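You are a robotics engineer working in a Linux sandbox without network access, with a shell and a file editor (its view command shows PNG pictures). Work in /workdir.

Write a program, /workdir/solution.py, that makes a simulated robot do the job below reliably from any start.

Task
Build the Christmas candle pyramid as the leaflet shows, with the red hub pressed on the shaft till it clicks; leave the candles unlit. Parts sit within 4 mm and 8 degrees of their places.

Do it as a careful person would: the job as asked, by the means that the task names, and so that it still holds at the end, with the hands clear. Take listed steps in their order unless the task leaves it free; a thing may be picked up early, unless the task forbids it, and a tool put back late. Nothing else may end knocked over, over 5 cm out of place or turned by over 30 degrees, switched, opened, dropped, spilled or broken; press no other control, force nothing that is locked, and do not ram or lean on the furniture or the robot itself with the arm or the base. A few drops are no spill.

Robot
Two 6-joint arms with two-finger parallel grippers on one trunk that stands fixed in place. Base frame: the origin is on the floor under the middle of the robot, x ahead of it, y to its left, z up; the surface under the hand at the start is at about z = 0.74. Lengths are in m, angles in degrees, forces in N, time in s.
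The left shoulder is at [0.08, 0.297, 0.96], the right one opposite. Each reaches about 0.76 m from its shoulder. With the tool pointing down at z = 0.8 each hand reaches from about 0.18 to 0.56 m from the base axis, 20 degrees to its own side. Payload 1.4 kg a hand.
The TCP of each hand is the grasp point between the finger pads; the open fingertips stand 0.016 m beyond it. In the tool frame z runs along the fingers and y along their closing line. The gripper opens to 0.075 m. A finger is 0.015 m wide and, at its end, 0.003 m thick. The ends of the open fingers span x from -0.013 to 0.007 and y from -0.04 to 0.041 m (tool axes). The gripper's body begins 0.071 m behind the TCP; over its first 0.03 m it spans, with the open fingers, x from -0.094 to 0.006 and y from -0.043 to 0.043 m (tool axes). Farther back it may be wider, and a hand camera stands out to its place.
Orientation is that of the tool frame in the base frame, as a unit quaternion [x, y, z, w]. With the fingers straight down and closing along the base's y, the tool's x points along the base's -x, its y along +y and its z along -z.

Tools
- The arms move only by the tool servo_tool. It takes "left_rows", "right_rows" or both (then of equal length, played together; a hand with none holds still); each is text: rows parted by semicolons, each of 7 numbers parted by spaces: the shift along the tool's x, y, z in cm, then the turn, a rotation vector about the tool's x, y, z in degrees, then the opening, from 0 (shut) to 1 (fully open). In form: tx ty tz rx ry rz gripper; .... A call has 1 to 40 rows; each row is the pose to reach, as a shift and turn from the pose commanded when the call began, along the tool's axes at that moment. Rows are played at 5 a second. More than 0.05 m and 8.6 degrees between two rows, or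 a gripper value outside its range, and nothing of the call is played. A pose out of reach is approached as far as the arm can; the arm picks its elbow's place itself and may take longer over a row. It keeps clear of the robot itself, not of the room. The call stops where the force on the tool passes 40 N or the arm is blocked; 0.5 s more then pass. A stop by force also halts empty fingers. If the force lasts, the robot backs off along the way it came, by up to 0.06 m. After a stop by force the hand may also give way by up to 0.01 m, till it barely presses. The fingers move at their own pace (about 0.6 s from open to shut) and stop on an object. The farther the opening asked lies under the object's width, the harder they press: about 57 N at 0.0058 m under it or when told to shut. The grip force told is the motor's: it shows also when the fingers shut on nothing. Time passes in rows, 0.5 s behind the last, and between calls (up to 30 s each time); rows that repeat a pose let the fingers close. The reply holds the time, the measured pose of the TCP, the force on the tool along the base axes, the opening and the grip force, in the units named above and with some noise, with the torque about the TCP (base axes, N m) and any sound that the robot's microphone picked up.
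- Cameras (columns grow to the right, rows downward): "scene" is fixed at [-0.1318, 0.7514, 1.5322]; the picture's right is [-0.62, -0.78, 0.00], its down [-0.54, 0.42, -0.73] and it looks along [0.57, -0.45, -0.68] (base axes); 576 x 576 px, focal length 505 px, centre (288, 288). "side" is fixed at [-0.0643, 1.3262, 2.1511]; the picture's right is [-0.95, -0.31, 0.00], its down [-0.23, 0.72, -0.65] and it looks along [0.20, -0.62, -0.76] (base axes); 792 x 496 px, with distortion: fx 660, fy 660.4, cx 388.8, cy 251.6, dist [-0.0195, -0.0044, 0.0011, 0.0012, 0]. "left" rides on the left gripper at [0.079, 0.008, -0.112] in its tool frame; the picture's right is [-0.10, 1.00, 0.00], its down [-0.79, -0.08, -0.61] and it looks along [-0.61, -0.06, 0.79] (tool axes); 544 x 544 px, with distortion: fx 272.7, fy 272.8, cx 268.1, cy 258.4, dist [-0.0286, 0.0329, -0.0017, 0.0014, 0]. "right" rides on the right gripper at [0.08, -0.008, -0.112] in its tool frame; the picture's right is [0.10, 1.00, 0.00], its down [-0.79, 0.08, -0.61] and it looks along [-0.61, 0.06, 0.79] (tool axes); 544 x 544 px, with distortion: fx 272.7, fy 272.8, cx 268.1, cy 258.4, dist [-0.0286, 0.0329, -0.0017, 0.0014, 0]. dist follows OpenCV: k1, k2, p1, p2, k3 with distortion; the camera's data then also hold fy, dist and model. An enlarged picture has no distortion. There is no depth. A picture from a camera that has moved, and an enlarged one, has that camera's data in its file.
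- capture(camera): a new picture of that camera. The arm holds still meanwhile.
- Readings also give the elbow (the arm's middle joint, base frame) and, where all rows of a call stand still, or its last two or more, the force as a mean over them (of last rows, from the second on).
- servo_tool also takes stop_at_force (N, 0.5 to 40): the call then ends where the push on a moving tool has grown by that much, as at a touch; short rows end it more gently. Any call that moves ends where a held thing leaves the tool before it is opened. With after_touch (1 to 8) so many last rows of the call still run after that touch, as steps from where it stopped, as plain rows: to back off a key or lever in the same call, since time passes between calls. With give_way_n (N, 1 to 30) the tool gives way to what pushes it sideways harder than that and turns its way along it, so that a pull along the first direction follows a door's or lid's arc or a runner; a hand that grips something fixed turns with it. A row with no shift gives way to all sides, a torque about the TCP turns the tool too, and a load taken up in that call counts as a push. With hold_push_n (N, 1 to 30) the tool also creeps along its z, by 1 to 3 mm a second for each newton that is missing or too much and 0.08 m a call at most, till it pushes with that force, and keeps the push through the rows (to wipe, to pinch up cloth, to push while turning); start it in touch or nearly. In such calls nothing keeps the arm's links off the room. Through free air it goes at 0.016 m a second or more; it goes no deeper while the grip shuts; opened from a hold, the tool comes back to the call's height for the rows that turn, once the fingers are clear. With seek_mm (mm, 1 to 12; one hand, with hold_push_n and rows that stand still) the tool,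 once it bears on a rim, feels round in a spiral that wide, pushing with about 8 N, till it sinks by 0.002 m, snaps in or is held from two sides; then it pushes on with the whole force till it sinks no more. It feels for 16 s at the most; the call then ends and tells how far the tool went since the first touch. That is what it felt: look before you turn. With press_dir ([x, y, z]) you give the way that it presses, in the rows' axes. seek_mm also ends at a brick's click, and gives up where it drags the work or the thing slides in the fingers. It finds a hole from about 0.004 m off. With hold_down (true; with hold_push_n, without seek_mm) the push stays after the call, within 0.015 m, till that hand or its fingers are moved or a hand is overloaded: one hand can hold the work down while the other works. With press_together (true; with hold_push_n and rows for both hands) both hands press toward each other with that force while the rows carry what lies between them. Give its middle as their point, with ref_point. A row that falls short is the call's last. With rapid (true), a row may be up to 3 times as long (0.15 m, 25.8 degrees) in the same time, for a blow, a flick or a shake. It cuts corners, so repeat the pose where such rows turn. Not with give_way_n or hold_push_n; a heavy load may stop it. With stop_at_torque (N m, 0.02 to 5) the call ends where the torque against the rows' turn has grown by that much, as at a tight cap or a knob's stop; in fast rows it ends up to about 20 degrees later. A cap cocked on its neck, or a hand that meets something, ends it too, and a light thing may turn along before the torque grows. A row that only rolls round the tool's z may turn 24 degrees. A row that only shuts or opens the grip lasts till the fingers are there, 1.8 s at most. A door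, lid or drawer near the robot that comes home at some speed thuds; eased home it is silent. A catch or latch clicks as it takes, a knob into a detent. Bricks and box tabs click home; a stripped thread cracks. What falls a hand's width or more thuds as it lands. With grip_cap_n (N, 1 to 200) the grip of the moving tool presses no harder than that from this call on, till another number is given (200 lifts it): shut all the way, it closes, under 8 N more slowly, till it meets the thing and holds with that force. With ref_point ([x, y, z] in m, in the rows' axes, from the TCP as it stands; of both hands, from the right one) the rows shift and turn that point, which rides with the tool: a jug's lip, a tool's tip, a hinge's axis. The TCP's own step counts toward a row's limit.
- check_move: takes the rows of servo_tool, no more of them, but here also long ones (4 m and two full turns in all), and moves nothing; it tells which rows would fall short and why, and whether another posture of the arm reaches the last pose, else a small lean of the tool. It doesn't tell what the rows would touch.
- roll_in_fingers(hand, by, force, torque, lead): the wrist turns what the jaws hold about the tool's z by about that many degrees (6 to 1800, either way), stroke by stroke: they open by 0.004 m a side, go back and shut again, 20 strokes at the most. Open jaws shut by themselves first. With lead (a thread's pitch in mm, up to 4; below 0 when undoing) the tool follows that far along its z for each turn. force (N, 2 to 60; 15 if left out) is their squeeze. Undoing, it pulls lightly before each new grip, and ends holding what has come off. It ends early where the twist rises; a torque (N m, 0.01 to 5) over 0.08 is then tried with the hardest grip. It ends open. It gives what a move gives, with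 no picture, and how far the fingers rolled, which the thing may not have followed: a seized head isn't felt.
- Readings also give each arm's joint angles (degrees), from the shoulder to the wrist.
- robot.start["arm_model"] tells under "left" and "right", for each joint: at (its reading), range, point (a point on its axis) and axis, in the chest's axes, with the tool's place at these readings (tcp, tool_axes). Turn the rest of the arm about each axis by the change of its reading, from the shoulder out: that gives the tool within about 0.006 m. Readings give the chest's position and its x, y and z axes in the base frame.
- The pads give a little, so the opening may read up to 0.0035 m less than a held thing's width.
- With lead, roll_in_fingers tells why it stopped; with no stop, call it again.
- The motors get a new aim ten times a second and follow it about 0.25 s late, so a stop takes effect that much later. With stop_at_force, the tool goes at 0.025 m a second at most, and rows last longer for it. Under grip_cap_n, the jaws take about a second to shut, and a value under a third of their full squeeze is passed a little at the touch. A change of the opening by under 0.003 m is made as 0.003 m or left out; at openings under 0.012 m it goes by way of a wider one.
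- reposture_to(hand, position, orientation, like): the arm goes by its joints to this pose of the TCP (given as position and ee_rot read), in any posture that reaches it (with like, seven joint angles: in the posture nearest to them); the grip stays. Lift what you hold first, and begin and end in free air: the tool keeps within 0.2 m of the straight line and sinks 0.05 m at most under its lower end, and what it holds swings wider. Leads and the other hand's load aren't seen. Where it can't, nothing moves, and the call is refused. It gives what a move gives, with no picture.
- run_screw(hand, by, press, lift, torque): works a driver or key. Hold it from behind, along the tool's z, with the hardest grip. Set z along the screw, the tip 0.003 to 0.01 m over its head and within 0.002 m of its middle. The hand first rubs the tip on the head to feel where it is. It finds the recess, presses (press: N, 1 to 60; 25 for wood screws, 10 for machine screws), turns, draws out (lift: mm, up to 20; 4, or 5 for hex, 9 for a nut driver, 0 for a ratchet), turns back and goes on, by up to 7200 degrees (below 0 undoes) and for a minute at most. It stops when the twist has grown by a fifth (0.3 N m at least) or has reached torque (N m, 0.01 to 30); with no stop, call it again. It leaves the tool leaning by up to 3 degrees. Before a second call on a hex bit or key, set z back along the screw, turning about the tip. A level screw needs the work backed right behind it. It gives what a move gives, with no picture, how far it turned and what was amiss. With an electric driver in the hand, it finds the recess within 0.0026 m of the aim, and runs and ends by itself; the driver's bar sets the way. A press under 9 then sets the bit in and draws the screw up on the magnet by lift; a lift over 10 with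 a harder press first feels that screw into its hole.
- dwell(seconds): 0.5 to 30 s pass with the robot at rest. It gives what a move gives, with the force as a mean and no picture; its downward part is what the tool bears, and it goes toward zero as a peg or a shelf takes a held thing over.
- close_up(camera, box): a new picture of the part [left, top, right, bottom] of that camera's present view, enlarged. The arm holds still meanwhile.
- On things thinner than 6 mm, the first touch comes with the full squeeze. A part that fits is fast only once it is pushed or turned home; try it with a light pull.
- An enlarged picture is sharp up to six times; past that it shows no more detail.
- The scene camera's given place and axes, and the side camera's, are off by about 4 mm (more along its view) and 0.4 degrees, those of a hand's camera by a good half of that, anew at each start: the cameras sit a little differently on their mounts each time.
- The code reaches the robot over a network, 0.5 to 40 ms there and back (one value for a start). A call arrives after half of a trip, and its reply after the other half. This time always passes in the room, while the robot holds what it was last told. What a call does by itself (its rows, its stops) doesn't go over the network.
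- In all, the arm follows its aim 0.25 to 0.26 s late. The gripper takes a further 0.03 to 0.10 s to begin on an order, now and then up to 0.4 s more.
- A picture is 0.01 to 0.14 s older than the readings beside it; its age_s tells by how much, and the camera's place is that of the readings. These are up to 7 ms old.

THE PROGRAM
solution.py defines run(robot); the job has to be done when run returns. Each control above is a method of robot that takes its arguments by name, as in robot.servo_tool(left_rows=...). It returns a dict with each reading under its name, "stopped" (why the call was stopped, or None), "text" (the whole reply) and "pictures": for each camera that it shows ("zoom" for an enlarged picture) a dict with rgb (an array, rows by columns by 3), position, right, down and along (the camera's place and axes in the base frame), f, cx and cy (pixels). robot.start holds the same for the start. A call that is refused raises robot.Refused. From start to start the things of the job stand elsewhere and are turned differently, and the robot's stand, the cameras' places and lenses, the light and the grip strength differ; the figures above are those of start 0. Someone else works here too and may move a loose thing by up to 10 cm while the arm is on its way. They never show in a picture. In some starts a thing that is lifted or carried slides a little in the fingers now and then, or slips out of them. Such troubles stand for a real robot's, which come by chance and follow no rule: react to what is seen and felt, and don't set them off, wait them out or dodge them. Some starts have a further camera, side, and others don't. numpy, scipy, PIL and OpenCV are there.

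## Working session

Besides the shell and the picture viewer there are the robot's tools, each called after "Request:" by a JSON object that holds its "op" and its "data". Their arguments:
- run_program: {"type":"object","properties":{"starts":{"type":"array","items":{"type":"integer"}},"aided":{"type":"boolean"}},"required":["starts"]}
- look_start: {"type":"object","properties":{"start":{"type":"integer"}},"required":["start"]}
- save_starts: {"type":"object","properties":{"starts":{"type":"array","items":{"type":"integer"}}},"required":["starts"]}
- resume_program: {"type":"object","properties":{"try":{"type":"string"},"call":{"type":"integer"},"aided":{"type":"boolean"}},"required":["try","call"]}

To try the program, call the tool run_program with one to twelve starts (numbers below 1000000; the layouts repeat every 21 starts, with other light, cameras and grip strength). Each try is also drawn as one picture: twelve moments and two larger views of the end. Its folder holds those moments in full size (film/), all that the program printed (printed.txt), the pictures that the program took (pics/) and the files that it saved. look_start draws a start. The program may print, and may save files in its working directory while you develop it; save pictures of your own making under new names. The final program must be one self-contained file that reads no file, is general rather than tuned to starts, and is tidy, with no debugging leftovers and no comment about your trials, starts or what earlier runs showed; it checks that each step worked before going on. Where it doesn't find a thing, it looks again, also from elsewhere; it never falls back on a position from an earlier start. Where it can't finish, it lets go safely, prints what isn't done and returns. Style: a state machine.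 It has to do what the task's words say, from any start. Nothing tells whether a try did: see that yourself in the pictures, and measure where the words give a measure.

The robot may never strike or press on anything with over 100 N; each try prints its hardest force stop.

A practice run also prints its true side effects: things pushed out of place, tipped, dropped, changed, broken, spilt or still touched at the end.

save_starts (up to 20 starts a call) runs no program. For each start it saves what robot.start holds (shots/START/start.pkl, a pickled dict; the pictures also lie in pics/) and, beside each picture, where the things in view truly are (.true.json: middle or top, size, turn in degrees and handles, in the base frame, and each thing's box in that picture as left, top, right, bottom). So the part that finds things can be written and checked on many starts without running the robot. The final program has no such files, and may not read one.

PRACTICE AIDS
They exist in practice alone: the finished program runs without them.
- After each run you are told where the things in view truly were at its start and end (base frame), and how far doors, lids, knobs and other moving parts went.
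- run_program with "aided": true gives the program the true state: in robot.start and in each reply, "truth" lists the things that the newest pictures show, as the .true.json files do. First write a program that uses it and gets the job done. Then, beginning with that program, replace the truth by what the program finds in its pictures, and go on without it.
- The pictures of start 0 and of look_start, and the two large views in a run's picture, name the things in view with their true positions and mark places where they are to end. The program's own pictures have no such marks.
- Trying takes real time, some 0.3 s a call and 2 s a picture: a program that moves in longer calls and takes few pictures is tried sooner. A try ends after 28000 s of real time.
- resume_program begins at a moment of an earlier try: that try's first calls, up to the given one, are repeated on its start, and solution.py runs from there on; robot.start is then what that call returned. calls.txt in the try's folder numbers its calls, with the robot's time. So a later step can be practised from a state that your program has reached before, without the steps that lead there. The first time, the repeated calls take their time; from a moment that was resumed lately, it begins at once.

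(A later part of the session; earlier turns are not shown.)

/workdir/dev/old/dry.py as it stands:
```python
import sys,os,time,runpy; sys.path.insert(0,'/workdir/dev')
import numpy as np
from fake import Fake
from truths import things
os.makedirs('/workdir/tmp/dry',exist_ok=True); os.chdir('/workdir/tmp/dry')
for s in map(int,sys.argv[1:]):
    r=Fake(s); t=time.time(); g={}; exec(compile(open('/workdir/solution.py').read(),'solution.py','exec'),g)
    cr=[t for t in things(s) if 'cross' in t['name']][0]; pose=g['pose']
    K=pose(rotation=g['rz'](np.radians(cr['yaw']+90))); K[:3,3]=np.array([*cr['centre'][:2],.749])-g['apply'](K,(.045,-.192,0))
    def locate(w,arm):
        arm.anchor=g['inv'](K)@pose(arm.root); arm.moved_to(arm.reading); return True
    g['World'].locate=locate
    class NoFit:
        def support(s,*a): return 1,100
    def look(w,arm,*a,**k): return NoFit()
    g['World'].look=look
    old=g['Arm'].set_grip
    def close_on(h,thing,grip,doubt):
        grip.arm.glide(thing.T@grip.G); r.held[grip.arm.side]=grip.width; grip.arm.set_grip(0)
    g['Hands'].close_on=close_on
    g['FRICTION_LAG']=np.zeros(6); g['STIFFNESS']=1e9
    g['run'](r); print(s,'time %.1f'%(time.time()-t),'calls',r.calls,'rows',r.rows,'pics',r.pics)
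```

View /workdir/tmp/a.png

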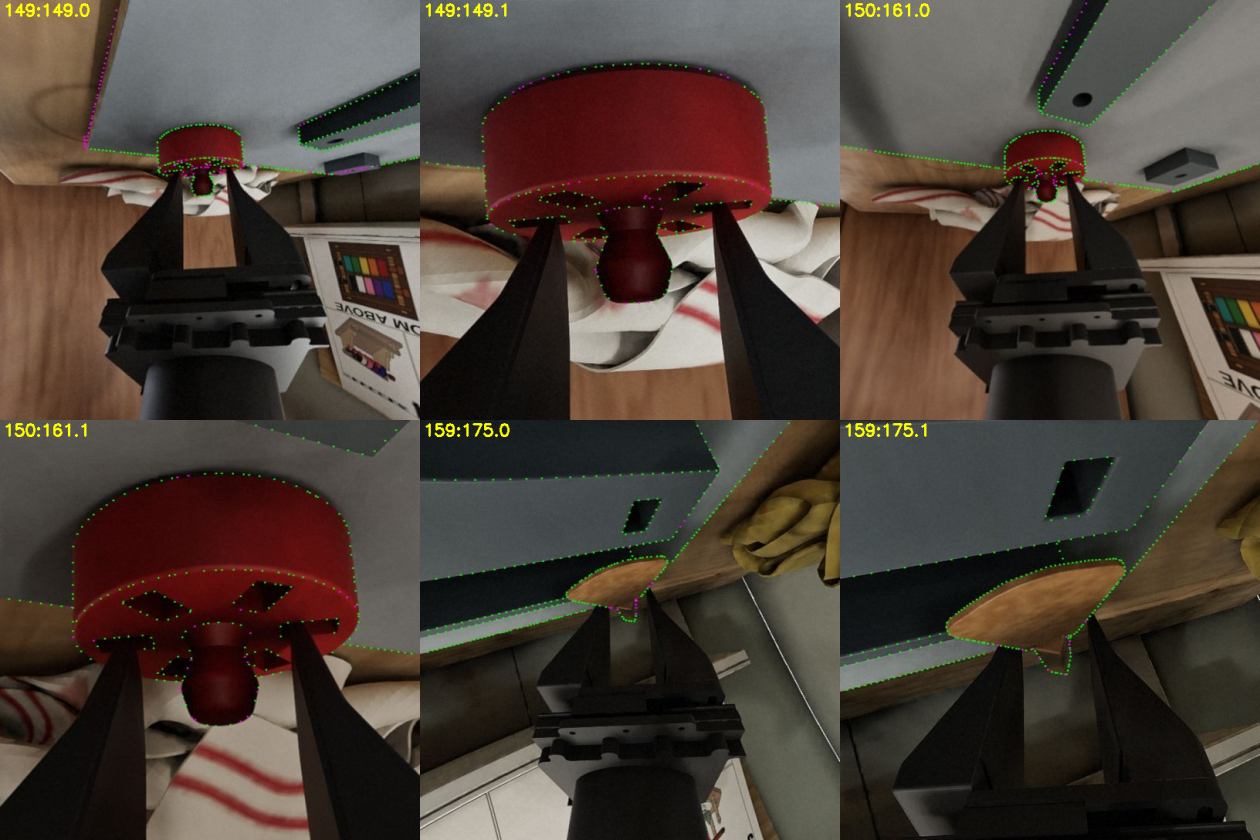

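```bash
cd /workdir; cat src/i_grips.py
```

```text
# ---------------------------------------------------------------------------------------------
# Choosing grips: which hand takes a part how, and whether it has to be handed over on the way.
# Scores are lengths, about the room that a grip leaves; 0 or less means that it won't do.
# ---------------------------------------------------------------------------------------------

BACK_OFF = 35 * MM
TAKE_GAP, LEAVE_GAP = 16 * MM, 9 * MM
GOOD = 4.5 * MM
MOST_PUSH = 30
SCORE = operator.attrgetter('score')
Grip = collections.namedtuple('Grip', 'arm G width opening score index')
Route = collections.namedtuple('Route', 'score thing grips posture turn')
NO_ROUTE = Route(0, None, [], None, 0)


def softened(scores):
    """Keeps poor scores in their order and above 0."""
    return 0.7 * MM * np.logaddexp(0, scores / (0.7 * MM))


def rate(space, T, openings, lift, watch=None, least=1.5 * MM):
    """Scores hand poses by reach and clearance, there, lifted and on the way in. The camera should see watch."""
    arm = space.arm
    q, room = arm.angles(np.array([T, shifted(T, EZ * lift), *(T @ pose((0, 0, -BACK_OFF * share)) for share in (1, 0.25, 0.55))]))
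    room, lean = room.min(0), np.arccos(np.clip(-T[:, 2, 2], -1, 1))
    fine = room > 0.04
    if watch is not None:
        seen = apply(inv(T @ arm.camera.local), watch)
        fine &= (np.abs(seen[:, :2]) < 0.8 * seen[:, 2:]).all(1)
    clear = np.where(fine, 9 * MM, least)
    for opening, stage in itertools.product(np.unique(openings[fine]), q):
        i = np.flatnonzero((openings == opening) & (clear > least))
        clear[i] = np.minimum(clear[i], space.clearance(stage[i], opening))
    comfort = 4 * np.minimum(room / 0.25, 1) - 5 * np.maximum(lean - 45 * DEG, 0) - 2 * np.abs(q[0, :, 4]) ** 2
    return np.where(clear > least, softened(clear + comfort * MM), 0)


def both(a, b):
    return np.where(np.minimum(a, b) > 0, np.minimum(a, b) * 0.8 + (a + b) * 0.1, 0)


def less(scores, costs):
    return np.where(scores > 0, softened(scores - costs), 0)


def buried(world, thing):
    """Whether lifting the thing would lift another."""
    skins = [apply(other.T, other.shape.skin) for other in world.things if other is not thing and other not in thing.chain()]
    points = apply(inv(shifted(thing.T, np.outer((10, 18, 26), EZ) * MM)), np.vstack(skins))
    return thing.shape.distance(points).min() < -0.5 * MM


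def grip_of(arm, kind, scores, i, gap=TAKE_GAP):
    return Grip(arm, kind.grasps[i], kind.widths[i], kind.widths[i] + gap, scores[i], i)


class Meetings:
    """Finds postures in which one hand can take a thing from the other, with at least so much room between the hands."""

    def __init__(self, world, thing, least):
        self.world, self.thing, self.least = world, thing, least
        self.spaces = {arm: world.space(arm, [thing], alone=True) for arm in world.arms}
        self.offers = {}
        for arm in world.arms:
            side = np.sign(arm.root[1])
            axes = tool_axes(*(grid.ravel() * DEG for grid in np.meshgrid(
                -side * np.arange(-30, 121, 30), np.arange(0, 101, 20), np.arange(-120, 121, 30))))
            nearest = max(0.34, inv(arm.stand)[0, 3] - 0.19)
            spots = vec(*itertools.product((nearest, nearest + 0.07), (-0.06, 0.06), (0.85, 0.92, 0.99)))
            T = (arm.stand @ pose(spots[:, None], axes)).reshape(-1, 4, 4)
            q, room = arm.angles(T)
            self.offers[arm] = T[room > 0.15], q[room > 0.15], room[room > 0.15]

    def apart(self, a, b):
        """The gap between the hands, the second on its way in; none if a camera comes near the other hand's body."""
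        points = hand_points(a.arm, a.width + LEAVE_GAP, 'skin')
        ways = [inv(b.G @ pose((0, 0, -b_back))) @ a.G @ pose((0, 0, -a_back))
                for a_back, b_back in ((0, 0), (0.015, 0), (0, 0.015), (BACK_OFF, 0), (0, BACK_OFF))]
        points = apply(np.float32(ways), np.float32(points))
        palm, stalk = np.cumsum([len(solid.shape.skin) for solid in a.arm.solids()[:2]])
        cameras = (b.arm.hand.shape.distance(points[:, palm:stalk]),
                   b.arm.stalk.shape.distance(points[:, :stalk] - np.float32(b.arm.stalk.local[:3, 3])))
        return hand_distance(b.arm, points, b.opening).min() * (min(map(np.min, cameras)) > FAR - MM)

    def find(self, a, b):
        """The score and the posture of the giver, for the giver's grip a and the taker's b."""
        a = a._replace(G=self.thing.kind.squared(a.G, a.width))
        apart = self.apart(a, b)
        if apart < self.least:
            return 0, None
        T, q, room = self.offers[a.arm]
        taker = T @ inv(a.G) @ b.G
        r, other_room = b.arm.angles(np.array([taker, taker @ pose((0, 0, -BACK_OFF))]))
        room = np.minimum(room, other_room.min(0))
        merit = np.minimum(room, 0.3) - 0.1 * (q[:, 4] ** 2 + r[0, :, 4] ** 2) - 0.5 * T[:, 2, 3] - 0.05 * (T[:, 2, 2] + taker[:, 2, 2])
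        order = np.argsort(-merit)
        order = order[room[order] > 0.1][:36]
        for i in np.array_split(order, 3) if len(order) else ():
            clear = np.min([
                self.spaces[a.arm].clearance(q[i], a.width + LEAVE_GAP, (self.thing.shape, inv(a.G))),
                self.spaces[b.arm].clearance(r[0, i], b.opening),
                self.spaces[b.arm].clearance(r[1, i], b.opening),
                *arms_apart(hull(a.arm, q[i], a.width + LEAVE_GAP), hull(b.arm, r[:, i], b.opening)) - 3 * MM], 0)
            if (clear > 13 * MM).any():
                best = i[np.argmax(clear > 13 * MM)]
                return min(apart - 2 * MM, 9 * MM) + 4 * MM * min(room[best] / 0.25, 1), q[best]
        return 0, None


class Router:
    """Finds the grips that bring one of some like things into one of some seats.
    The seats come round to the hand if the pivot, which carries them, is first turned.
    In a tight place the fingers open less, may graze what lies beside the thing and come nearer to the other hand's."""

    def __init__(self, world, things, seats, pivot, earlier, tight=False):
        self.gap, self.least = (LEAVE_GAP, -1.5 * MM) if tight else (TAKE_GAP, 1.5 * MM)
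        self.earlier = [grip.index for grip in earlier.grips if grip.index is not None]
        self.world, self.things, self.seats, self.pivot, self.tight = world, things, seats, pivot, tight
        self.kind, self.holder = things[0].kind, world.holder(things[0])
        self.taking, self.leaving = functools.cache(self.taking), functools.cache(self.leaving)

    def taking(self, arm, thing, turn=0.0):
        """A score for each of the kind's grasps, to pick the thing up. Askew ones would jam it in a slot."""
        kind, space = self.kind, self.after(turn, arm, [thing])[0]
        scores = rate(space, thing.T @ kind.grasps, kind.widths + self.gap, 25 * MM, least=self.least)
        return scores * thing.promise() * (kind.square | (thing.T[2, 2] < 0.97) | (thing.T[2, 3] < 4 * MM))

    def after(self, turn, arm, skip):
        """The room for a hand, and the poses of the seats, once the pivot has been turned."""
        before = self.pivot.local
        self.pivot.local = before @ pose(rotation=rz(turn))
        space, places = self.world.space(arm, skip, alone=True), [seat.T for seat in self.seats]
        self.pivot.local = before
        return space, places

    def uncovering(self, turns):
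        """The turn after which the pivot's load is least in the way of a hand that takes one of the things; 0 if none helps."""
        def merit(turn):
            return max(np.mean([self.taking(arm, thing, turn + slip * DEG).max() for slip in (-6, 0, 6)])
                       for arm in self.world.arms for thing in self.things) * (1 - abs(turn) / 20)

        return max([0.0] + turns, key=merit)

    def spoils(self, route):
        """Whether a route's turn would get in the way of its first grip."""
        grip = route.grips[0]
        space = self.after(route.turn, grip.arm, [route.thing])[0]
        return rate(space, route.thing.T @ grip.G[None], vec(grip.opening), 25 * MM, least=-1.5 * MM)[0] < 0.9 * route.score

    def placing(self, arm, G, widths, turn):
        """Scores for grasps at each of the seats. A paddle that is held by its blade can't be pushed in."""
        space, places = self.after(turn, arm, self.things if len(self.things) == 1 else [])
        scores = np.array([rate(space, T @ G, widths + LEAVE_GAP, seat.depth + seat.rise, T[:3, 3]) for seat, T in zip(self.seats, places)])
        hidden = np.array([seat.hidden(apply(G, arm.camera.local[:3, 3])) for seat in self.seats])
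        return less(scores * ~self.kind.by_blade(widths), (5 * hidden + (1.5 + abs(turn) if turn else 0)) * MM)

    def leaving(self, arm, turn):
        """A score for each of the kind's grasps, to put the thing into the best of the seats."""
        kind = self.kind
        scores = self.placing(arm, kind.squared(kind.grasps, kind.widths), kind.widths, turn).max(0)
        alike = scores.reshape(-1, len(kind.likes), len(kind.spins) // len(kind.likes))
        return np.broadcast_to(alike.max(1, keepdims=True), alike.shape).ravel()

    def seating(self, turn):
        """For the thing in the hand: the best score, its seat and the hand's pose there."""
        G = self.kind.likes @ inv(self.holder.held.local)
        scores = self.placing(self.holder, G, np.full(len(G), self.holder.width), turn)
        k, i = np.unravel_index((scores * self.world.rng.uniform(0.97, 1, scores.shape)).argmax(), scores.shape)
        return scores[k, i], self.seats[k], self.seats[k].T @ G[i]

    def direct(self, turns):
        """The best route in one hand."""
        if self.holder:
            return max((Route(self.seating(turn)[0], self.holder.held, [], None, turn) for turn in turns), key=SCORE)
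        best = NO_ROUTE
        for arm, thing, turn in itertools.product(self.world.arms, self.things, turns):
            if self.taking(arm, thing).any():
                scores = less(both(self.taking(arm, thing), self.leaving(arm, turn)), self.kind.costs)
                i = (scores * self.world.rng.uniform(0.95 if not thing.failures else 0.6, 1, len(scores))).argmax()
                best = max(best, Route(scores[i], thing, [grip_of(arm, self.kind, scores, i, self.gap)], None, turn), key=SCORE)
        return best

    def sample(self, arm, scores, count, gap=TAKE_GAP):
        """The grips of the earlier route and some varied others, the better ones the likelier."""
        scores = less(scores, self.kind.costs)
        lots = scores / (1.5 * MM) + self.world.rng.gumbel(size=len(scores)) + 99 * np.isin(np.arange(len(scores)), self.earlier)
        order = np.argsort(-lots)
        return [grip_of(arm, self.kind, scores, i, gap) for i in order[scores[order] > 0][:count]]

    def passing(self, passes, turns):
        """The best route with so many passes from hand to hand. Its posture is the giver's at the first."""
        world, kind, holder, best = self.world, self.kind, self.holder, NO_ROUTE
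        for thing, first in itertools.product(self.things, [holder] if holder else world.arms):
            if best.score > GOOD or not (holder or self.taking(first, thing).any()):
                continue
            meetings = Meetings(world, thing, (3.5 if holder and self.tight else 5) * MM)
            last = world.other(first) if passes % 2 else first
            ends = np.array([self.leaving(last, turn) for turn in turns])
            givers = ([Grip(first, inv(thing.local), first.width, None, 13 * MM, None)] if holder else
                      self.sample(first, self.taking(first, thing), 12, self.gap))
            takers = self.sample(last, ends.max(0) * kind.square * thing.promise(), (300 if passes == 1 else 30) if holder else 16)
            middles = self.sample(world.other(first), 13 * MM * kind.square * thing.promise(), 150)
            known = {}
            for chain in sorted(itertools.product(givers, *[middles] * (passes - 1), takers), key=lambda chain: -min(map(SCORE, chain))):
                score = min(map(SCORE, chain))
                if best.score and score <= best.score + 0.7 * MM:
                    break
                for a, b in zip(chain, chain[1:]):
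                    if score > best.score:
                        if (id(a), id(b)) not in known:
                            known[id(a), id(b)] = meetings.find(a, b)
                        score = min(score, known[id(a), id(b)][0])
                if score > best.score:
                    best = Route(score, thing, chain, known[id(chain[0]), id(chain[1])][1], turns[ends[:, chain[-1].index].argmax()])
        return best

    def best(self, turns, good):
        """The simplest route that is good enough, or else the best, unless a simpler one is about as good."""
        best = NO_ROUTE
        for passes, some in itertools.product((0, 1, 2), ([0.0], [0.0] + turns)[:1 + bool(turns)]):
            if best.score < max(good - passes * MM, 1e-6):
                route = self.passing(passes, some) if passes else self.direct(some)
                best = route if route.score > 1.25 * best.score else best
        return best


def steering(carrier, turn, shift):
    """The motion that turns a carrier about its upright axis and shifts it."""
    return shifted(turned(pose(), rz(turn), carrier.T[:3, 3]), shift)


def stroke(world, handles, carrier, turn, shift):
    """The handle and the grip on it that take a free hand farthest through such a motion, and the share that they do."""
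    best = (0, 0, None, None)
    count = math.ceil(max(abs(turn) / SPIN, norm(shift) / (10 * MM)))
    for handle, arm in itertools.product(handles, [arm for arm in world.arms if not arm.held]):
        if best[:2] > (1, GOOD):
            break
        kind = handle.kind
        T, costs = handle.T @ kind.grasps, 2 * kind.costs
        scores = rate(world.space(arm, [handle], alone=True), T, kind.widths + TAKE_GAP, 0) * kind.square
        space = world.space(arm, world.riders(carrier), alone=True)
        for k in range(1, count + 1):
            i = np.flatnonzero(scores > 3 * MM)
            if len(i):
                moved = steering(carrier, turn * k / count, shift * k / count) @ T[i]
                scores[i] = np.minimum(scores[i], rate(space, moved, kind.widths[i] + LEAVE_GAP, 0))
                j = np.argmax(np.where(scores > 3 * MM, scores * world.rng.uniform(0.9, 1, len(scores)) - costs, -1))
                if scores[j] > 3 * MM and (k / count, scores[j] - costs[j]) > best[:2]:
                    best = k / count, scores[j] - costs[j], handle, grip_of(arm, kind, scores, j)
    return best[2], best[3], best[0]


def pressing_grip(world, thing):
    """The grip on a thing's best hold in which a push down bends the soft wrist least."""
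    kind, best = thing.kind, (0, None)
    for arm in world.arms:
        T = thing.T @ kind.grasps
        scores = rate(world.space(arm, [thing], alone=True), T, kind.widths + TAKE_GAP, 0)
        for i in np.flatnonzero((scores > 0) & (kind.widths == kind.widths[0])):
            q = arm.angles(T[i])[0]
            lead = arm.lead(q, -EZ * MOST_PUSH)
            if arm.angles(arm.pose_at(q + lead))[1] > 0:
                merit = softened(scores[i]) ** 0.3 / (norm(lead[3:]) + 4 * DEG)
                best = max(best, (merit, grip_of(arm, kind, scores, i)), key=operator.itemgetter(0))
    return best[1]


def resting_pose(world, arm):
    """A pose of the hand in which the held thing lies as low as it can, just above a free spot of the tray
    that is easy to reach, and would roll along the table rather than off it."""
    thing, space = arm.held, world.space(arm, alone=True)
    axes = tool_axes(*(grid.ravel() * DEG for grid in np.meshgrid(np.arange(-90, 91, 30), np.arange(-15, 76, 10), np.arange(-90, 91, 45))))
    turns = pose(rotation=axes) @ thing.local
    lowest, middle = apply(turns, thing.shape.corners)[..., 2].min(1), apply(turns, thing.shape.centre)
    spots = vec(*itertools.product(np.arange(-160, -29, 26), np.arange(-320, 321, 32), [2])) * MM
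    openness = np.minimum(norm(spots[:, None, :2] - thinned(space.cloud, 10 * MM)[:, :2]).min(1) - thing.shape.radius, 40 * MM)
    spots, openness = (column[np.argsort(-openness)[:60]] for column in (spots, openness))
    T = pose(spots[:, None] - with_z(middle[:, :2], 0) - np.outer(lowest, EZ), axes).reshape(-1, 4, 4)
    q, room = arm.angles(np.array([T, shifted(T, EZ * 20 * MM), T @ pose((0, 0, -BACK_OFF))]))
    rolling = 12 * MM * np.abs(turns[:, 1, 2]) + 0.1 * np.abs(spots[:, :1] + 60 * MM)
    cost = (middle[:, 2] - lowest - 0.3 * openness[:, None] + rolling).ravel() + 5 * MM * T[:, 2, 2] + 2 * MM / np.maximum(room.min(0), 1e-3)
    order = np.argsort(cost)
    for some in np.array_split(order[room.min(0)[order] > 0.05][:3000], 100):
        some = some[space.clearance(q[0, some], arm.width + LEAVE_GAP) > 2 * MM]
        some = some[space.clearance(q[1, some], arm.width, arm.load()) > 12 * MM]
        if len(some):
            return T[some[0]]
    raise NoWay('no free spot on the tray')
```

```bash
cd /workdir; cat src/h_world.py
```

```text
# ---------------------------------------------------------------------------------------------
# The parts: how each may be held, and what is known of where it is.
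# ---------------------------------------------------------------------------------------------

SPIN = 10 * DEG
STEM_HEIGHT = 18.3 * MM
EMPTY, THIN = 0.3 * MM, 5 * MM
SIGHT = ry(-16 * DEG) @ EZ
FINGERS = vec((0, -10, 10), (0, 10, 10), (-15, 0, -25)) * MM
TILTS = np.concatenate([np.arange(-165, 0, 15), np.arange(0, 60, 6), np.arange(60, 181, 15)]) * DEG
HOLDERS = {'turntable': [(45, -319, 1)], 'cross': [(45, -192, 0)],
           'pillar': [(-88, -138 - 46 * k, 2) for k in range(4)], 'candle': [(-162, -55 - 48 * k, 0) for k in range(4)],
           'paddle': [(x, y, 7.5) for x in (-140, -4) for y in (170, 245, 320)]}
WHOLE_KIT = vec(-0.33, -0.41), vec(0.14, 0.48)
STATIONS = {'left': [((-0.05, 0.03), (0, 0), 0), ((-0.19, 0.12), (0, 0.2), -0.6), ((-0.18, 0.32), (0, -0.1), 0.6),
                     ((0.02, 0.28), (0.2, 0), 0), ((-0.08, 0.2), (0.5, 0), 0), ((-0.2, 0.25), (0, 0.5), -1.2),
                     ((-0.19, -0.05), (0, -0.2), 0)],
            'right': [((-0.19, -0.3), (0, 0), 0), ((-0.17, -0.1), (0, 0), 0.6), ((0, -0.12), (0.3, 0), 0),
                      ((0, -0.3), (0.2, 0), -0.6), ((-0.14, -0.22), (0.4, 0.3), 0)]}


class Kind:
    """count: how many the kit has. rolls: the turns about x at which it may rest.
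    period: the turn about z that leaves it as good as before. A hold is a spot, its width, how far it lies beyond
    the TCP, a turn of the closing line about x, and how much less it is liked than the best. In mm and degrees."""

    def __init__(self, name, shape, count, rolls, period, holds):
        self.name, self.shape, self.count, self.holds = name, shape, count, holds
        self.rolls, self.period = vec(*rolls) * DEG, period * DEG
        self.tries = 80 if name in ('snowman', 'paddle') else 12 * count + 12
        self.round = self.period < 1.5 * SPIN
        self.spins = pose(rotation=rz(np.arange(1 if shape.flat else 36) * SPIN))
        self.likes = self.spins[::round(self.period / SPIN)]

    def by_blade(self, width):
        return self.shape.flat & (np.greater(width, 18 * MM) | np.less(width, THIN))

    def squared(self, G, width):
        """What becomes of grasps once the pads have turned a paddle's stem square to them."""
        askew = wrap(np.arctan2(G[..., 2, 1], G[..., 1, 1]), math.pi / 2) * (self.shape.flat & ~self.by_blade(width))
        return turned(G, rx(-askew), EZ * STEM_HEIGHT)

    def prepare(self, arm):
        """Lists the poses of the hand, in the part's frame, in which only the pads meet the part."""
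        grasps = []
        for (spot, width, depth, roll, cost), tilt in itertools.product(self.holds, TILTS):
            for flip in (0, math.pi) if self.shape.flat else (0,):
                axes = rx(roll * DEG) @ tool_axes(0, tilt, flip)
                G = self.spins @ pose(vec(*spot) * MM - axes @ vec(1.5 if depth > 10 else 0.2 * depth - 4.3, 0, depth) * MM, axes)
                points = apply(inv(G[:9:2]), self.shape.skin)
                if min(hand_distance(arm, points, (width + extra) * MM).min() for extra in (4, 12)) > 0.5 * MM:
                    glare = 2 * self.shape.mirrors(apply(G[0], arm.camera.local[:3, 3]))
                    grasps.append((G, np.full(len(G), width * MM), np.full(len(G), (cost + glare) * MM)))
        self.grasps, self.widths, self.costs = (np.concatenate(column) for column in zip(*grasps or rim_grasps()))
        self.square = np.abs(self.grasps[:, 1, 1] * self.grasps[:, 2, 1]) * self.shape.flat < 0.01


def rim_grasps():
    """The base is held by its rim, a corner of one finger dipped into a candle's hole, the hand tilted clear of the cross."""
    for side, lean, tilt in itertools.product((1, -1), (18, 26, 34), (0, 9, 12)):
        axes = rx(-side * tilt * DEG) @ tool_axes(0, lean * DEG)
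        G = pose(rotation=rz(np.arange(4) * math.pi / 2)) @ pose((vec(-1.8, side * 85, 13.8) - axes @ vec(6, -side * 13.4, 14.5)) * MM, axes)
        yield G, np.full(4, 8 * MM), np.full(4, (abs(lean - 26) / 12 + tilt ** 2 / 60 + 3 * (lean < 2 * tilt)) * MM)


def make_kinds():
    def along(*holds):
        return [((0, 0, z), width, depth, 0, cost) for z, width, depth, cost in holds]

    stem = [((x, 0, STEM_HEIGHT / MM), 10.3 + 2.2 * abs(askew), depth, roll + 15 * askew, cost + 1.5 * abs(askew))
            for x, depth, cost in ((22, 7, 0), (36, 7, 1), (8, 11, 3), (20, 11, 1), (33, 11, 2), (46, 11, 2.5))
            for roll in (0, 90) for askew in (0, 1, -1)]
    edges = [((97, 0, STEM_HEIGHT / MM), 43.4, 11, 30.5 + askew, 6 + abs(askew) / 10) for askew in (0, 10, -10)]
    faces = [(rx(30.5 * DEG) @ (94, y, 0) + EZ * STEM_HEIGHT / MM, 2.5, 7, 120.5, 5) for y in (14, -14)]
    return {kind.name: kind for kind in (
        Kind('base', base_shape(), 1, [0], 90, []),
        Kind('candle', candle_shape(), 4, [0, 0, 90], 10, along((56, 14, 6, 0), (38, 14, 8, 0.5), (22, 14, 6, 1), (30, 14, 10.5, 3))),
        Kind('pillar', pillar_shape(), 4, [0, 0, 90], 10, along((119, 16, 5, 0), (68, 15, 6, 0), (17, 16, 5, 1), (68, 15, 10.5, 3.5))),
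        Kind('tree', tree_shape(), 2, [0, 103], 10, along((34, 24, 9, 0.5), (20, 30, 7, 0), (47, 18, 10, 2.5))),
        Kind('hub', hub_shape(), 1, [0, 0, 90, 140], 60, along((31, 16, 6, 0), (32, 16, 9, 0.5), (11, 57.8, 7, 3))),
        Kind('cross', cross_shape(), 1, [0, 0, 170], 90, along((18, 27.4, 9, 0), (20, 27.4, 9, 0.5), (21, 27.4, 10, 1))),
        Kind('turntable', turntable_shape(), 1, [0, 0, 12, 109], 10,
             along((140, 8, 3, 0), (100, 8, 3, 0), (65, 8, 3, 0), (170, 5, 6, 3))),
        Kind('snowman', snowman_shape(), 1, [0, 94], 360, along((44, 22, 7, 0), (19, 28, 7, 1))),
        Kind('paddle', paddle_shape(), 6, np.arange(5, 360, 15), 360, stem + edges + faces))}


class Thing(Frame):
    """A part. Its covariance is in its parent's axes. For the snowman, facing gathers what tells its spin.
    The hub is fast once it has clicked. Misses are the grasps that have failed to take it."""

    def __init__(self, kind):
        super().__init__(pose(), None, kind.shape)
        self.kind, self.seat, self.known, self.fast, self.failures = kind, None, False, False, 0
        self.covariance, self.facing, self.misses = spread(1.5, 1.5), np.zeros(len(SPINS)), []

    def attach(self, parent, covariance):
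        super().attach(parent)
        self.covariance = covariance

    def unseat(self):
        self.attach(None, spread(1.5, 1.5))
        self.seat = None

    def promise(self):
        """For each of the kind's grasps a factor, low for those that are like one of the misses."""
        fingers = apply(self.kind.grasps, FINGERS)
        return np.prod([np.clip(norm(fingers - apply(G, FINGERS)).max(1) / (20 * MM), 0.3, 1) for G in self.misses], 0)

    def lose(self):
        self.unseat()
        self.known, self.facing = False, 0 * self.facing


class Seat:
    """A place of the leaflet, in the frame of the part that carries it, how far a part sinks into it,
    how much of that it may be short when it is let go, and how far above the mouth its way down begins."""

    def __init__(self, carrier, local, depth, slack=1.5, rise=15):
        self.carrier, self.local, self.depth, self.slack, self.rise = carrier, local, depth * MM, slack * MM, rise * MM

    @property
    def T(self):
        return self.carrier.T @ self.local

    def goal(self, thing):
        """The thing's pose in the seat that needs the least turn from its present one."""
        yaw, period = yaw_of(inv(self.T) @ thing.T), thing.kind.period
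        return self.T @ pose(rotation=rz(yaw if thing.kind.round else round(yaw / period) * period))

    def hidden(self, eyes):
        """From which of some places, in the seat's frame, its carrier hides its mouth."""
        return self.carrier.shape.hides(apply(self.local, EZ * (self.depth + 4 * MM)), apply(self.local, eyes), MM)

    def miss(self, thing):
        return gap(thing.T, self.goal(thing))

    def takes(self, thing, leeway=1.0):
        """Whether the thing sits in the seat, well within what the leaflet allows."""
        miss = self.miss(thing) / leeway
        return norm(miss[:2]) < 3 * MM and abs(miss[2]) < self.slack + 1.2 * MM and norm(miss[3:]) < 6.5 * DEG


class World:
    def __init__(self, robot):
        self.kinds = make_kinds()
        self.tray = Frame(pose(), None, tray_shape())
        news = {}
        self.arms = [Arm(robot, side, news) for side in ('left', 'right')]
        self.parts = [Thing(kind) for kind in self.kinds.values() for _ in range(kind.count)]
        self.unseen = Frame(pose(), None, Shape(grain=12).box(-120, 130, -390, 0, 180, 185).done())
        self.rng = np.random.default_rng(0)
        for kind in self.kinds.values():
            kind.prepare(self.arms[0])

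    @property
    def things(self):
        return [part for part in self.parts if part.known]

    def named(self, name):
        return [part for part in self.parts if part.kind.name == name]

    def other(self, arm):
        return self.arms[arm is self.arms[0]]

    def holder(self, thing):
        return next((arm for arm in self.arms if arm.held is thing), None)

    def riders(self, carrier):
        return [thing for thing in self.things if carrier in thing.chain()]

    def hands(self):
        return [solid for arm in self.arms for solid in arm.solids()]

    def loads(self):
        return [arm.held for arm in self.arms if arm.held]

    def solids(self):
        return [self.tray] + self.things + self.hands()

    def space(self, arm, skip=(), alone=False):
        """Till the tall turntable has been found, the hands stay above it wherever it may be."""
        skip = list(skip) + self.riders(arm.hand) + (self.riders(self.other(arm).hand) if alone else [])
        return Space(arm, [self.tray] + [thing for thing in self.things if thing not in skip]
                     + [self.unseen] * (not self.things), None if alone else self.other(arm))

    # ----- looking

    def match(self, arms, views, loose, reaches):
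        """Fits the hands by the tray, and the loose things (each with how far it may have moved) with them.
        Nothing is changed till the fit is accepted."""
        free = {arm.hand: arm.doubt() for arm in arms} | {thing: thing.covariance + noise for thing, noise in loose.items()}
        before = [frame.local for frame in free]
        fit = Fit(views, [self.tray] + list(loose), self.solids(), free, reaches)
        fit.arms, fit.views, fit.poses = arms, views, [frame.local for frame in free]
        for frame, local in zip(free, before):
            frame.local = local
        return fit

    def accept(self, fit):
        for frame, local in zip(fit.free, fit.poses):
            frame.local = local
        for arm in fit.arms:
            arm.learn(fit.spread(arm.hand))
        for thing in fit.free[len(fit.arms):]:
            thing.covariance = fit.spread(thing)

    def look(self, arms, spot, radius, reaches):
        """A whole and an enlarged picture from each arm. Returns them and whether they showed where the hands are."""
        fit = self.match(arms, [arm.snap() for arm in arms] + [arm.snap(spot, radius) for arm in arms], {}, reaches)
        sure = fit.support()[0] > 0.42
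        if sure:
            self.accept(fit)
        return fit.views, sure

    def locate(self, arm, least):
        """Finds the tray, with at least so much support, in one picture without a close guess. Returns whether it did."""
        view, best = arm.snap(), (least, None)
        view.gain = None
        Fit([view], arm.fingers, arm.solids(), {arm.camera: spread(2.5, 0.2)}, (6, 3, 1.5))
        arm.stalk.local = pose(arm.camera.local[:3, 3])
        for camera in camera_guesses(view, [self.tray]):
            arm.hand.local = camera @ inv(arm.camera.local)
            share, count = Fit([view], [self.tray], self.solids(), {arm.hand: spread(15, 2)}, (12, 12, 8, 5, 2.5)).support()
            if count > 150 and share > best[0]:
                best = share, arm.hand.local
        found = best[1]
        if found is not None:
            arm.anchor = shifted(arm.anchor, (found - arm.true_pose(arm.state))[:3, 3] * (1, 1, 0))
            arm.doubt()
            arm.hand.local = found
            arm.learn(spread(3, 0.5))
            arm.gain = view.balance(self.tray)
            self.accept(self.match([arm], [view], {}, (5, 2.5, 1.5)))
        arm.moved_to(arm.reading)
        return found is not None

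    def find_tray(self, arm):
        self.park(self.other(arm))
        for k, (x, y) in enumerate(itertools.product((-0.13, -0.19, -0.07), (0, -0.07, 0.07))):
            self.travel(arm, self.vantage(arm, vec(x, y + (0.08 if arm.side == 'left' else -0.15), 0), 0.42, vec(0.3, 0, -1)))
            if self.locate(arm, 0.6 - 0.017 * k):
                return
        raise Blocked('the tray is not in sight')

    def tour(self, arm, stations, distance):
        """Views from above each station: a spot, the slant of the sight and the hand's spin."""
        views = []
        self.park(self.other(arm))
        self.other(arm).settle()
        for spot, slant, spin in stations:
            with contextlib.suppress(NoWay):
                self.travel(arm, self.vantage(arm, vec(*spot, 0), distance, vec(*slant, -1), spin))
                taken, sure = self.look([arm], vec(*spot, 0), distance / 2, (14, 7, 3.5, 1.5))
                views += [view.keep(self.hands() + self.loads()) for view in taken if sure]
        return views

    def confirm(self, thing, T, views, unseen, least=0.55):
        """Whether the views show the thing at about this pose, which it then takes. Where they hardly show
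        that place at all, the answer is unseen."""
        frame = Frame(T, None, thing.shape)
        solids = [self.tray] + [other for other in self.things if other is not thing]
        refine(frame, best_views(views, frame, 6), solids, 2, (6, 4, 3), not thing.known)
        share, count = frame.seen
        log('   confirm', thing.kind.name, '%.2f/%d' % frame.seen, gap(T, frame.T) / vec(MM, MM, MM, DEG, DEG, DEG))
        if count < 50:
            return unseen
        if share > least:
            self.adopt(thing, frame.T, thing.parent)
        return share > least

    def find_turn(self, rotor, hub, views):
        """The rotor spins at a touch. Finds its turn, and that of the hub on it, by all that rides on them."""
        riders, views = self.riders(rotor), best_views(views, rotor, 4)
        free = {part: spread(0.3, (0.1, 0.1, 5)) for part in (rotor, hub) if part in riders}
        start = [part.local for part in free]
        best = 0, start
        for k in range(36):
            for part, local in zip(free, start):
                part.local = local @ pose(rotation=rz(k * SPIN * (part is rotor)))
            fit = Fit(views, riders, [self.tray] + self.things, free, (9, 4, 2.5))
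            share = np.mean([share for share, count in map(fit.support, riders) if count > 20] or [0]) + 0.05 * (k == 0)
            best = max(best, (share, [part.local for part in free]), key=operator.itemgetter(0))
            if k == 0 and share > 0.75:
                break
        for part, local in zip(free, best[1]):
            part.local = local
        log('   rotor', '%.2f' % best[0], [round(yaw_of(inv(a) @ b) / DEG, 1) for a, b in zip(start, best[1])])

    def find(self, views, low, high):
        """Looks in a box for the parts that aren't known, first in the tray's holders."""
        hints = [(self.kinds[name], pose(vec(*spot) * MM)) for name in HOLDERS for spot in HOLDERS[name]]
        evidence = Evidence([view for view in views if view.dist is not None], low, high)
        for thing in self.things:
            evidence.explain(thing)
        for kind in self.kinds.values():
            missing = [part for part in self.named(kind.name) if not part.known]
            if missing:
                solids = [thing for thing in self.things if not any(part in thing.chain() for part in missing)]
                guesses = [(1, T) for hint, T in hints if hint is kind] + evidence.guesses(kind.shape, kind.rolls, self.rng)
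                for part, frame in zip(missing, detect(kind, len(missing), views, guesses, [self.tray] + solids)):
                    self.adopt(part, frame.T)
                    evidence.explain(part)
                    log('   found', kind.name, '%.2f' % frame.share, part.T[:3, 3] * 1000, 'tilt %.0f yaw %.0f' % (math.acos(min(1, part.T[2, 2])) / DEG, yaw_of(part.T) / DEG))

    def adopt(self, part, T, parent=None):
        """Of the poses that look alike, takes the one nearest to the last. The base lies flat on the tray."""
        likes = T @ pose(rotation=rz(np.arange(part.shape.symmetry) * 2 * math.pi / part.shape.symmetry))
        T = min(likes, key=lambda like: norm(gap(part.T, like)[3:]))
        part.known, part.parent, part.local = True, None, T
        part.attach(parent, spread(1.5, 1.5))
        if not part.kind.holds:
            part.local, part.covariance = pose(T[:3, 3] * (1, 1, 0), rz(yaw_of(T))), spread((1.5, 1.5, 0.1), (0.05, 0.05, 1))

    # ----- going places

    def travel(self, arm, q, opening=None):
        """Takes the arm, with what it holds, to a posture by a free way."""
        way = self.space(arm).way(arm.q, q, max(arm.width, opening or 0), arm.load())
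        if way is None:
            raise NoWay('no free way')
        if opening is not None:
            arm.grip = opening / FULL_OPENING
        arm.droop = np.zeros(3)
        arm.follow([q for q in way for _ in range(2)][:-1], 30 * MM)

    def first_free(self, arm, q, margin, wish=None):
        space = self.space(arm)
        for some in np.array_split(q, 1 + len(q) // 12):
            for posture in some[space.clearance(some, arm.width, arm.load()) > margin]:
                if wish is None or wish(posture):
                    return posture
        raise NoWay('no free place for the hand')

    def park(self, arm):
        """Takes the arm out of the other's way."""
        side = np.sign(arm.root[1])
        q, room = arm.angles(arm.stand @ pose([(0.24, side * y, z) for z in (1.02, 1.06) for y in (0.38, 0.33, 0.28, 0.24, 0.2)],
                                              tool_axes(0, 8 * DEG)))
        q = q[room > 0]
        q = q[np.minimum(self.space(arm).clearance(q, arm.width, arm.load()), 15 * MM).argmax()]
        if np.abs(q - arm.q).max() > 10 * DEG:
            self.travel(arm, q)

    def outlooks(self, arm, spot, distance):
        """Postures in which the hand's camera sees a spot above the fingers, their sights, spins and costs."""
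        bearing = math.atan2(*(spot - arm.footing()[:3, 3])[1::-1])
        headings, leans, spins, stretch = (grid.ravel() for grid in np.meshgrid(
            bearing + np.arange(-60, 61, 20) * DEG, np.arange(-20, 71, 10) * DEG, np.arange(-90, 91, 30) * DEG, (1, 1.25, 1.6)))
        axes = tool_axes(headings, leans, spins)
        sight = axes @ SIGHT
        q, room = arm.angles(pose(spot - sight * distance * stretch[:, None] - axes @ arm.camera.local[:3, 3], axes))
        cost = stretch + 0.1 * np.abs(q[:, 4]) + 0.02 / np.maximum(room, 1e-3)
        return [column[room > 0.05] for column in (q, sight, spins, cost)]

    def vantage(self, arm, spot, distance, toward=-EZ, spin=0.0, wish=None):
        """A free posture from which the hand's camera sees a spot, looking about that way."""
        q, sight, spins, cost = self.outlooks(arm, spot, distance)
        order = np.argsort(cost + norm(sight - unit(toward)) + 0.2 * np.abs(spins - spin))
        return self.first_free(arm, q[order[:300]], 15 * MM, wish)

    def clear_view(self, arm, points, skip, most):
        """A test of whether less than a share of some points is hidden from the camera in a posture."""
        other = self.other(arm)
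        solids, balls = [solid for solid in self.things + other.solids() if solid not in skip], other.balls_at(other.q)

        def test(posture):
            eye = apply(arm.pose_at(posture), arm.camera.local[:3, 3])
            rays = eye + (points - eye) * np.linspace(0, 1, 20)[:, None, None]
            hidden = (norm(rays[..., None, :] - balls) < LINK_RADII).any((0, 2))
            for solid in solids:
                back = inv(solid.T)
                hidden |= solid.shape.hides(apply(back, eye), apply(back, points), 0.5 * MM)
            return hidden.mean() < most

        return test

    def go_to_see(self, thing, toward):
        """Brings the free hand that can best look that way at a thing there, and returns its arm."""
        spot, distance = thing.middle, max(0.2, 2.6 * thing.shape.radius)

        def cost(arm):
            _, sight, _, costs = self.outlooks(arm, spot, distance)
            return (costs + norm(sight - unit(toward))).min(initial=9)

        arm = min((arm for arm in self.arms if not arm.held), key=cost)
        if not self.other(arm).held:
            self.park(self.other(arm))
        points = (spot + apply(thing.T, thing.shape.corners)) / 2
        try:
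            q = self.vantage(arm, spot, distance, toward, wish=self.clear_view(arm, points, [thing], 0.25))
        except NoWay:
            q = self.vantage(arm, spot, distance, toward)
        self.travel(arm, q)
        return arm

    def watch(self, worker, points, skip, afresh=False):
        """Brings the other hand's camera to see some points across the worker's line of sight and, if afresh,
        across its own present one. Returns the arms that see."""
        arm, spot = self.other(worker), points.mean(0)
        q, sight, spins, cost = self.outlooks(arm, spot, 0.27)
        blind, stale = (sight @ unit(spot - eye.camera.T[:3, 3]) for eye in (worker, arm))
        cost = 0.6 * cost + 2 * blind ** 2 + 3 * afresh * stale ** 4 + np.abs(sight[:, 2] + 0.6) + 0.05 * np.abs(spins)
        q = q[np.argsort(cost)[:400]]
        for most in (0.25, 0.4, 0.7):
            with contextlib.suppress(NoWay):
                self.travel(arm, self.first_free(arm, q, 16 * MM, self.clear_view(arm, points, skip, most)))
                return [worker, arm]
        return [worker]
```

```bash
cd /workdir; cat dev/dry.py; cat dev/fake.py; grep -n "by_blade" src/*.py; cat dev/rec.py
```

```text
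# dry run: the logic on a kinematic stand-in with perfect sight, from the survey checkpoints
from off import *
import off,sys,traceback
def surveyed(k):
    return [os.path.basename(os.path.dirname(p)) for p in sorted(glob.glob(f'/workdir/runs/02[067]_start{k}/ck0043.pkl'))][-1]
OUT=[]
def _log(*a): OUT.append(' '.join(map(str,a)))
import base as _b
_b.log=off.log=_log
class F:
    views=[]
def sight(self,eyes,things,*a,**k):
    eyes[0].robot.pics+=len(eyes)+1
    return F
Hands.sight=sight; Hands.face=Hands.try_swings=lambda *a:None
def study(self,thing):
    if not thing.facing[0]: self.world.go_to_see(thing,-thing.T[:3,0]-.5*EZ); thing.facing[0]=1
Hands.study=study
_press=Hands.press
def press(self,thing,grip): _press(self,thing,grip); grip.arm.clicks+=1
Hands.press=press
Job.survey=lambda self:None
_co=Hands.close_on
def close_on(self,thing,grip):
    grip.arm.robot.held[grip.arm.side]=grip.width; return _co(self,thing,grip)
Hands.close_on=close_on
def insert(self,eyes,seat,*a):
    arm=eyes[0]; thing=arm.held
    arm.glide(shifted(seat.goal(thing),EZ*(seat.depth+5*MM))@inv(thing.local),.01); arm.glide(seat.goal(thing)@inv(thing.local),.01); thing.local=inv(arm.hand.T)@seat.goal(thing)
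    arm.robot.calls+=6; arm.robot.pics+=15; return eyes
Hands.insert=insert
FRICTION_LAG[:]=0
_way=Space.way
def way(self,a,b,*k):
    t=time.time(); r=_way(self,a,b,*k); t=time.time()-t
    if r is not None:
        q=np.vstack([np.linspace(u,v,25) for u,v in zip([a,*r],r)]); c=self.clearance(q,*k)
        if t>1.5 or len(r)>4 or c.min()<min(c[0],c[-1],.008)-.002: _log('      way %.1fs n=%d min %.1f ends %.1f %.1f'%(t,len(r),c.min()*1e3,c[0]*1e3,c[-1]*1e3))
    else: _log('      no way %.1fs'%t,self.clearance([a,b],*k)*1000)
    return r
Space.way=way
def dry(k,stop=None):
    job=job_at(surveyed(k),43); OUT.clear(); t=time.time(); state=job.choose; n=0
    for a in job.world.arms: a.state[STRAY]=0; a.state[DRIFT]=0
    job.snowman.facing[:]=0; job.hub.local=pose(job.hub.middle*(1,1,0),rz(yaw_of(job.hub.T)))
    try:
        while state and n<400:
            n+=1; OUT.append('== '+state.__name__)
            state=state()
            if job.step and job.step.name==stop: break
    except Exception as e:
        OUT.append('!! '+repr(e)+' '+' < '.join(f.name for f in traceback.extract_tb(e.__traceback__)[::-1]))
        if not isinstance(e,Blocked): traceback.print_exc()
    c=collections.Counter(OUT); r=job.robot
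    open(f'/workdir/tmp/dry{k}.txt','w').write('\n'.join(l for l in OUT if not l.startswith(('==','   grasp','   width','   final','   steered','   push','      hover','   lifted')))+'\n')
    pickle.dump(checkpoint(job),open(f'/workdir/tmp/dry{k}.pkl','wb'))
    print(k,'kit %.0f %.0f'%tuple(inv(job.world.arms[0].stand)[:2,3]*1000),'seated',sum(p.seat is not None for p in job.world.parts),'over',c['== hand_over'],'steer',c['== steer'],'calls',r.calls,'pics',r.pics,'%.0fs'%(time.time()-t),job.step and job.step.name,OUT[-1] if OUT[-1][0]=='!' else '',flush=True)
    return job
def at_end(k):
    job=job_at(surveyed(k),43); restore(job,pickle.load(open(f'/workdir/tmp/dry{k}.pkl','rb')))
    r=job.robot
    for a in job.world.arms:
        r.T[a.side]=a.command; r.r[a.side+'_position']=list(a.command[:3,3]); r.r[a.side+'_ee_rot']=list(Rotation.from_matrix(a.command[:3,:3]).as_quat()); r.r[a.side+'_gripper_width']=a.width; r.held[a.side]=a.width
    job.step=next((step for step in job.steps if job.free_seats(step)),None)
    return job
def lean_of(G): return np.round(np.arccos(np.clip(-G[...,2,2],-1,1))/DEG)
if __name__=='__main__':
    for k in sys.argv[1:]: dry(int(k))
# dev: a kinematic stand-in for the robot, to try the logic offline
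import pickle, numpy as np
from scipy.spatial.transform import Rotation as R_
class Fake:
    class Refused(Exception): pass
    def __init__(s,n,truth=True):
        import json
        s.start=pickle.load(open(f'/workdir/shots/{n}/start.pkl','rb')); s.r={k:v for k,v in s.start.items() if k!='pictures'}
        if truth:
            from truths import things
            s.start['truth']=things(n)
        s.T={h:s._pose(h) for h in('left','right')}; s.T0=dict(s.T); s.held=dict(left=0,right=0); s.rows=0; s.calls=0; s.pics=0
    def _pose(s,h):
        T=np.eye(4); T[:3,3]=s.r[h+'_position']; T[:3,:3]=R_.from_quat(s.r[h+'_ee_rot']).as_matrix(); return T
    def servo_tool(s,**kw):
        s.calls+=1
        for h in('left','right'):
            if h+'_rows' in kw:
                rows=np.array([[float(v) for v in r.split()] for r in kw[h+'_rows'].split(';')]); s.rows+=len(rows)
                assert len(rows)<=40
                S=np.eye(4); S[:3,3]=rows[-1,:3]/100; S[:3,:3]=R_.from_rotvec(np.radians(rows[-1,3:6])).as_matrix(); s.T[h]=s.T[h]@S
                s.r[h+'_position']=list(s.T[h][:3,3]); s.r[h+'_ee_rot']=list(R_.from_matrix(s.T[h][:3,:3]).as_quat()); s.r[h+'_gripper_width']=rows[-1,6]*.075 or s.held[h]
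        return dict(s.r,pictures={},stopped=None,text='')
    def dwell(s,**kw): return dict(s.r,pictures={},stopped=None)
    def reposture_to(s,**kw): return dict(s.r,pictures={},stopped=None,time_s=0)
    def _pic(s,camera):
        p=dict(s.start['pictures'][camera]); s.pics+=1
        if camera in s.T:
            M=s.T[camera]@np.linalg.inv(s.T0[camera])
            p['position']=M[:3,:3]@p['position']+M[:3,3]
            for k in('right','down','along'): p[k]=M[:3,:3]@p[k]
        p['rgb']=np.zeros_like(p['rgb']); return p
    def capture(s,camera): return dict(pictures={camera:s._pic(camera)},stopped=None)
    def close_up(s,camera,box): return dict(pictures={'zoom':s._pic(camera)},stopped=None)
src/h_world.py:37:    def by_blade(self, width):
src/h_world.py:42:        askew = wrap(np.arctan2(G[..., 2, 1], G[..., 1, 1]), math.pi / 2) * (self.shape.flat & ~self.by_blade(width))
src/i_grips.py:157:        return less(scores * ~self.kind.by_blade(widths), (5 * hidden + (1.5 + abs(turn) if turn else 0)) * MM)
import pickle as _pk
class Rec:
    """dev: wraps the robot, logs every call"""
    def __init__(s,robot):
        s._r=robot; s.start=robot.start; s.Refused=robot.Refused; s.n=0; s.k=0
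        s._f=open('log.pkl','wb'); s._put('start',{},robot.start,0)
    def _put(s,name,kw,r,dt):
        o={k:v for k,v in r.items() if k!='pictures'}
        o['pictures']={c:{k:v for k,v in p.items() if k!='rgb'} for c,p in r['pictures'].items()}
        if r['pictures'] and name!='start': s.k+=1
        _pk.dump(dict(name=name,kw=kw,r=o,pic=s.k,n=s.n,dt=dt),s._f); s._f.flush()
    def note(s,tag,**kw):
        _pk.dump(dict(name='note',tag=tag,kw=kw,n=s.n,pic=s.k),s._f); s._f.flush()
    def __getattr__(s,name):
        def f(**kw):
            t=time.time(); r=getattr(s._r,name)(**kw); s.n+=1
            s._put(name,kw,r,time.time()-t); return r
        return f
```

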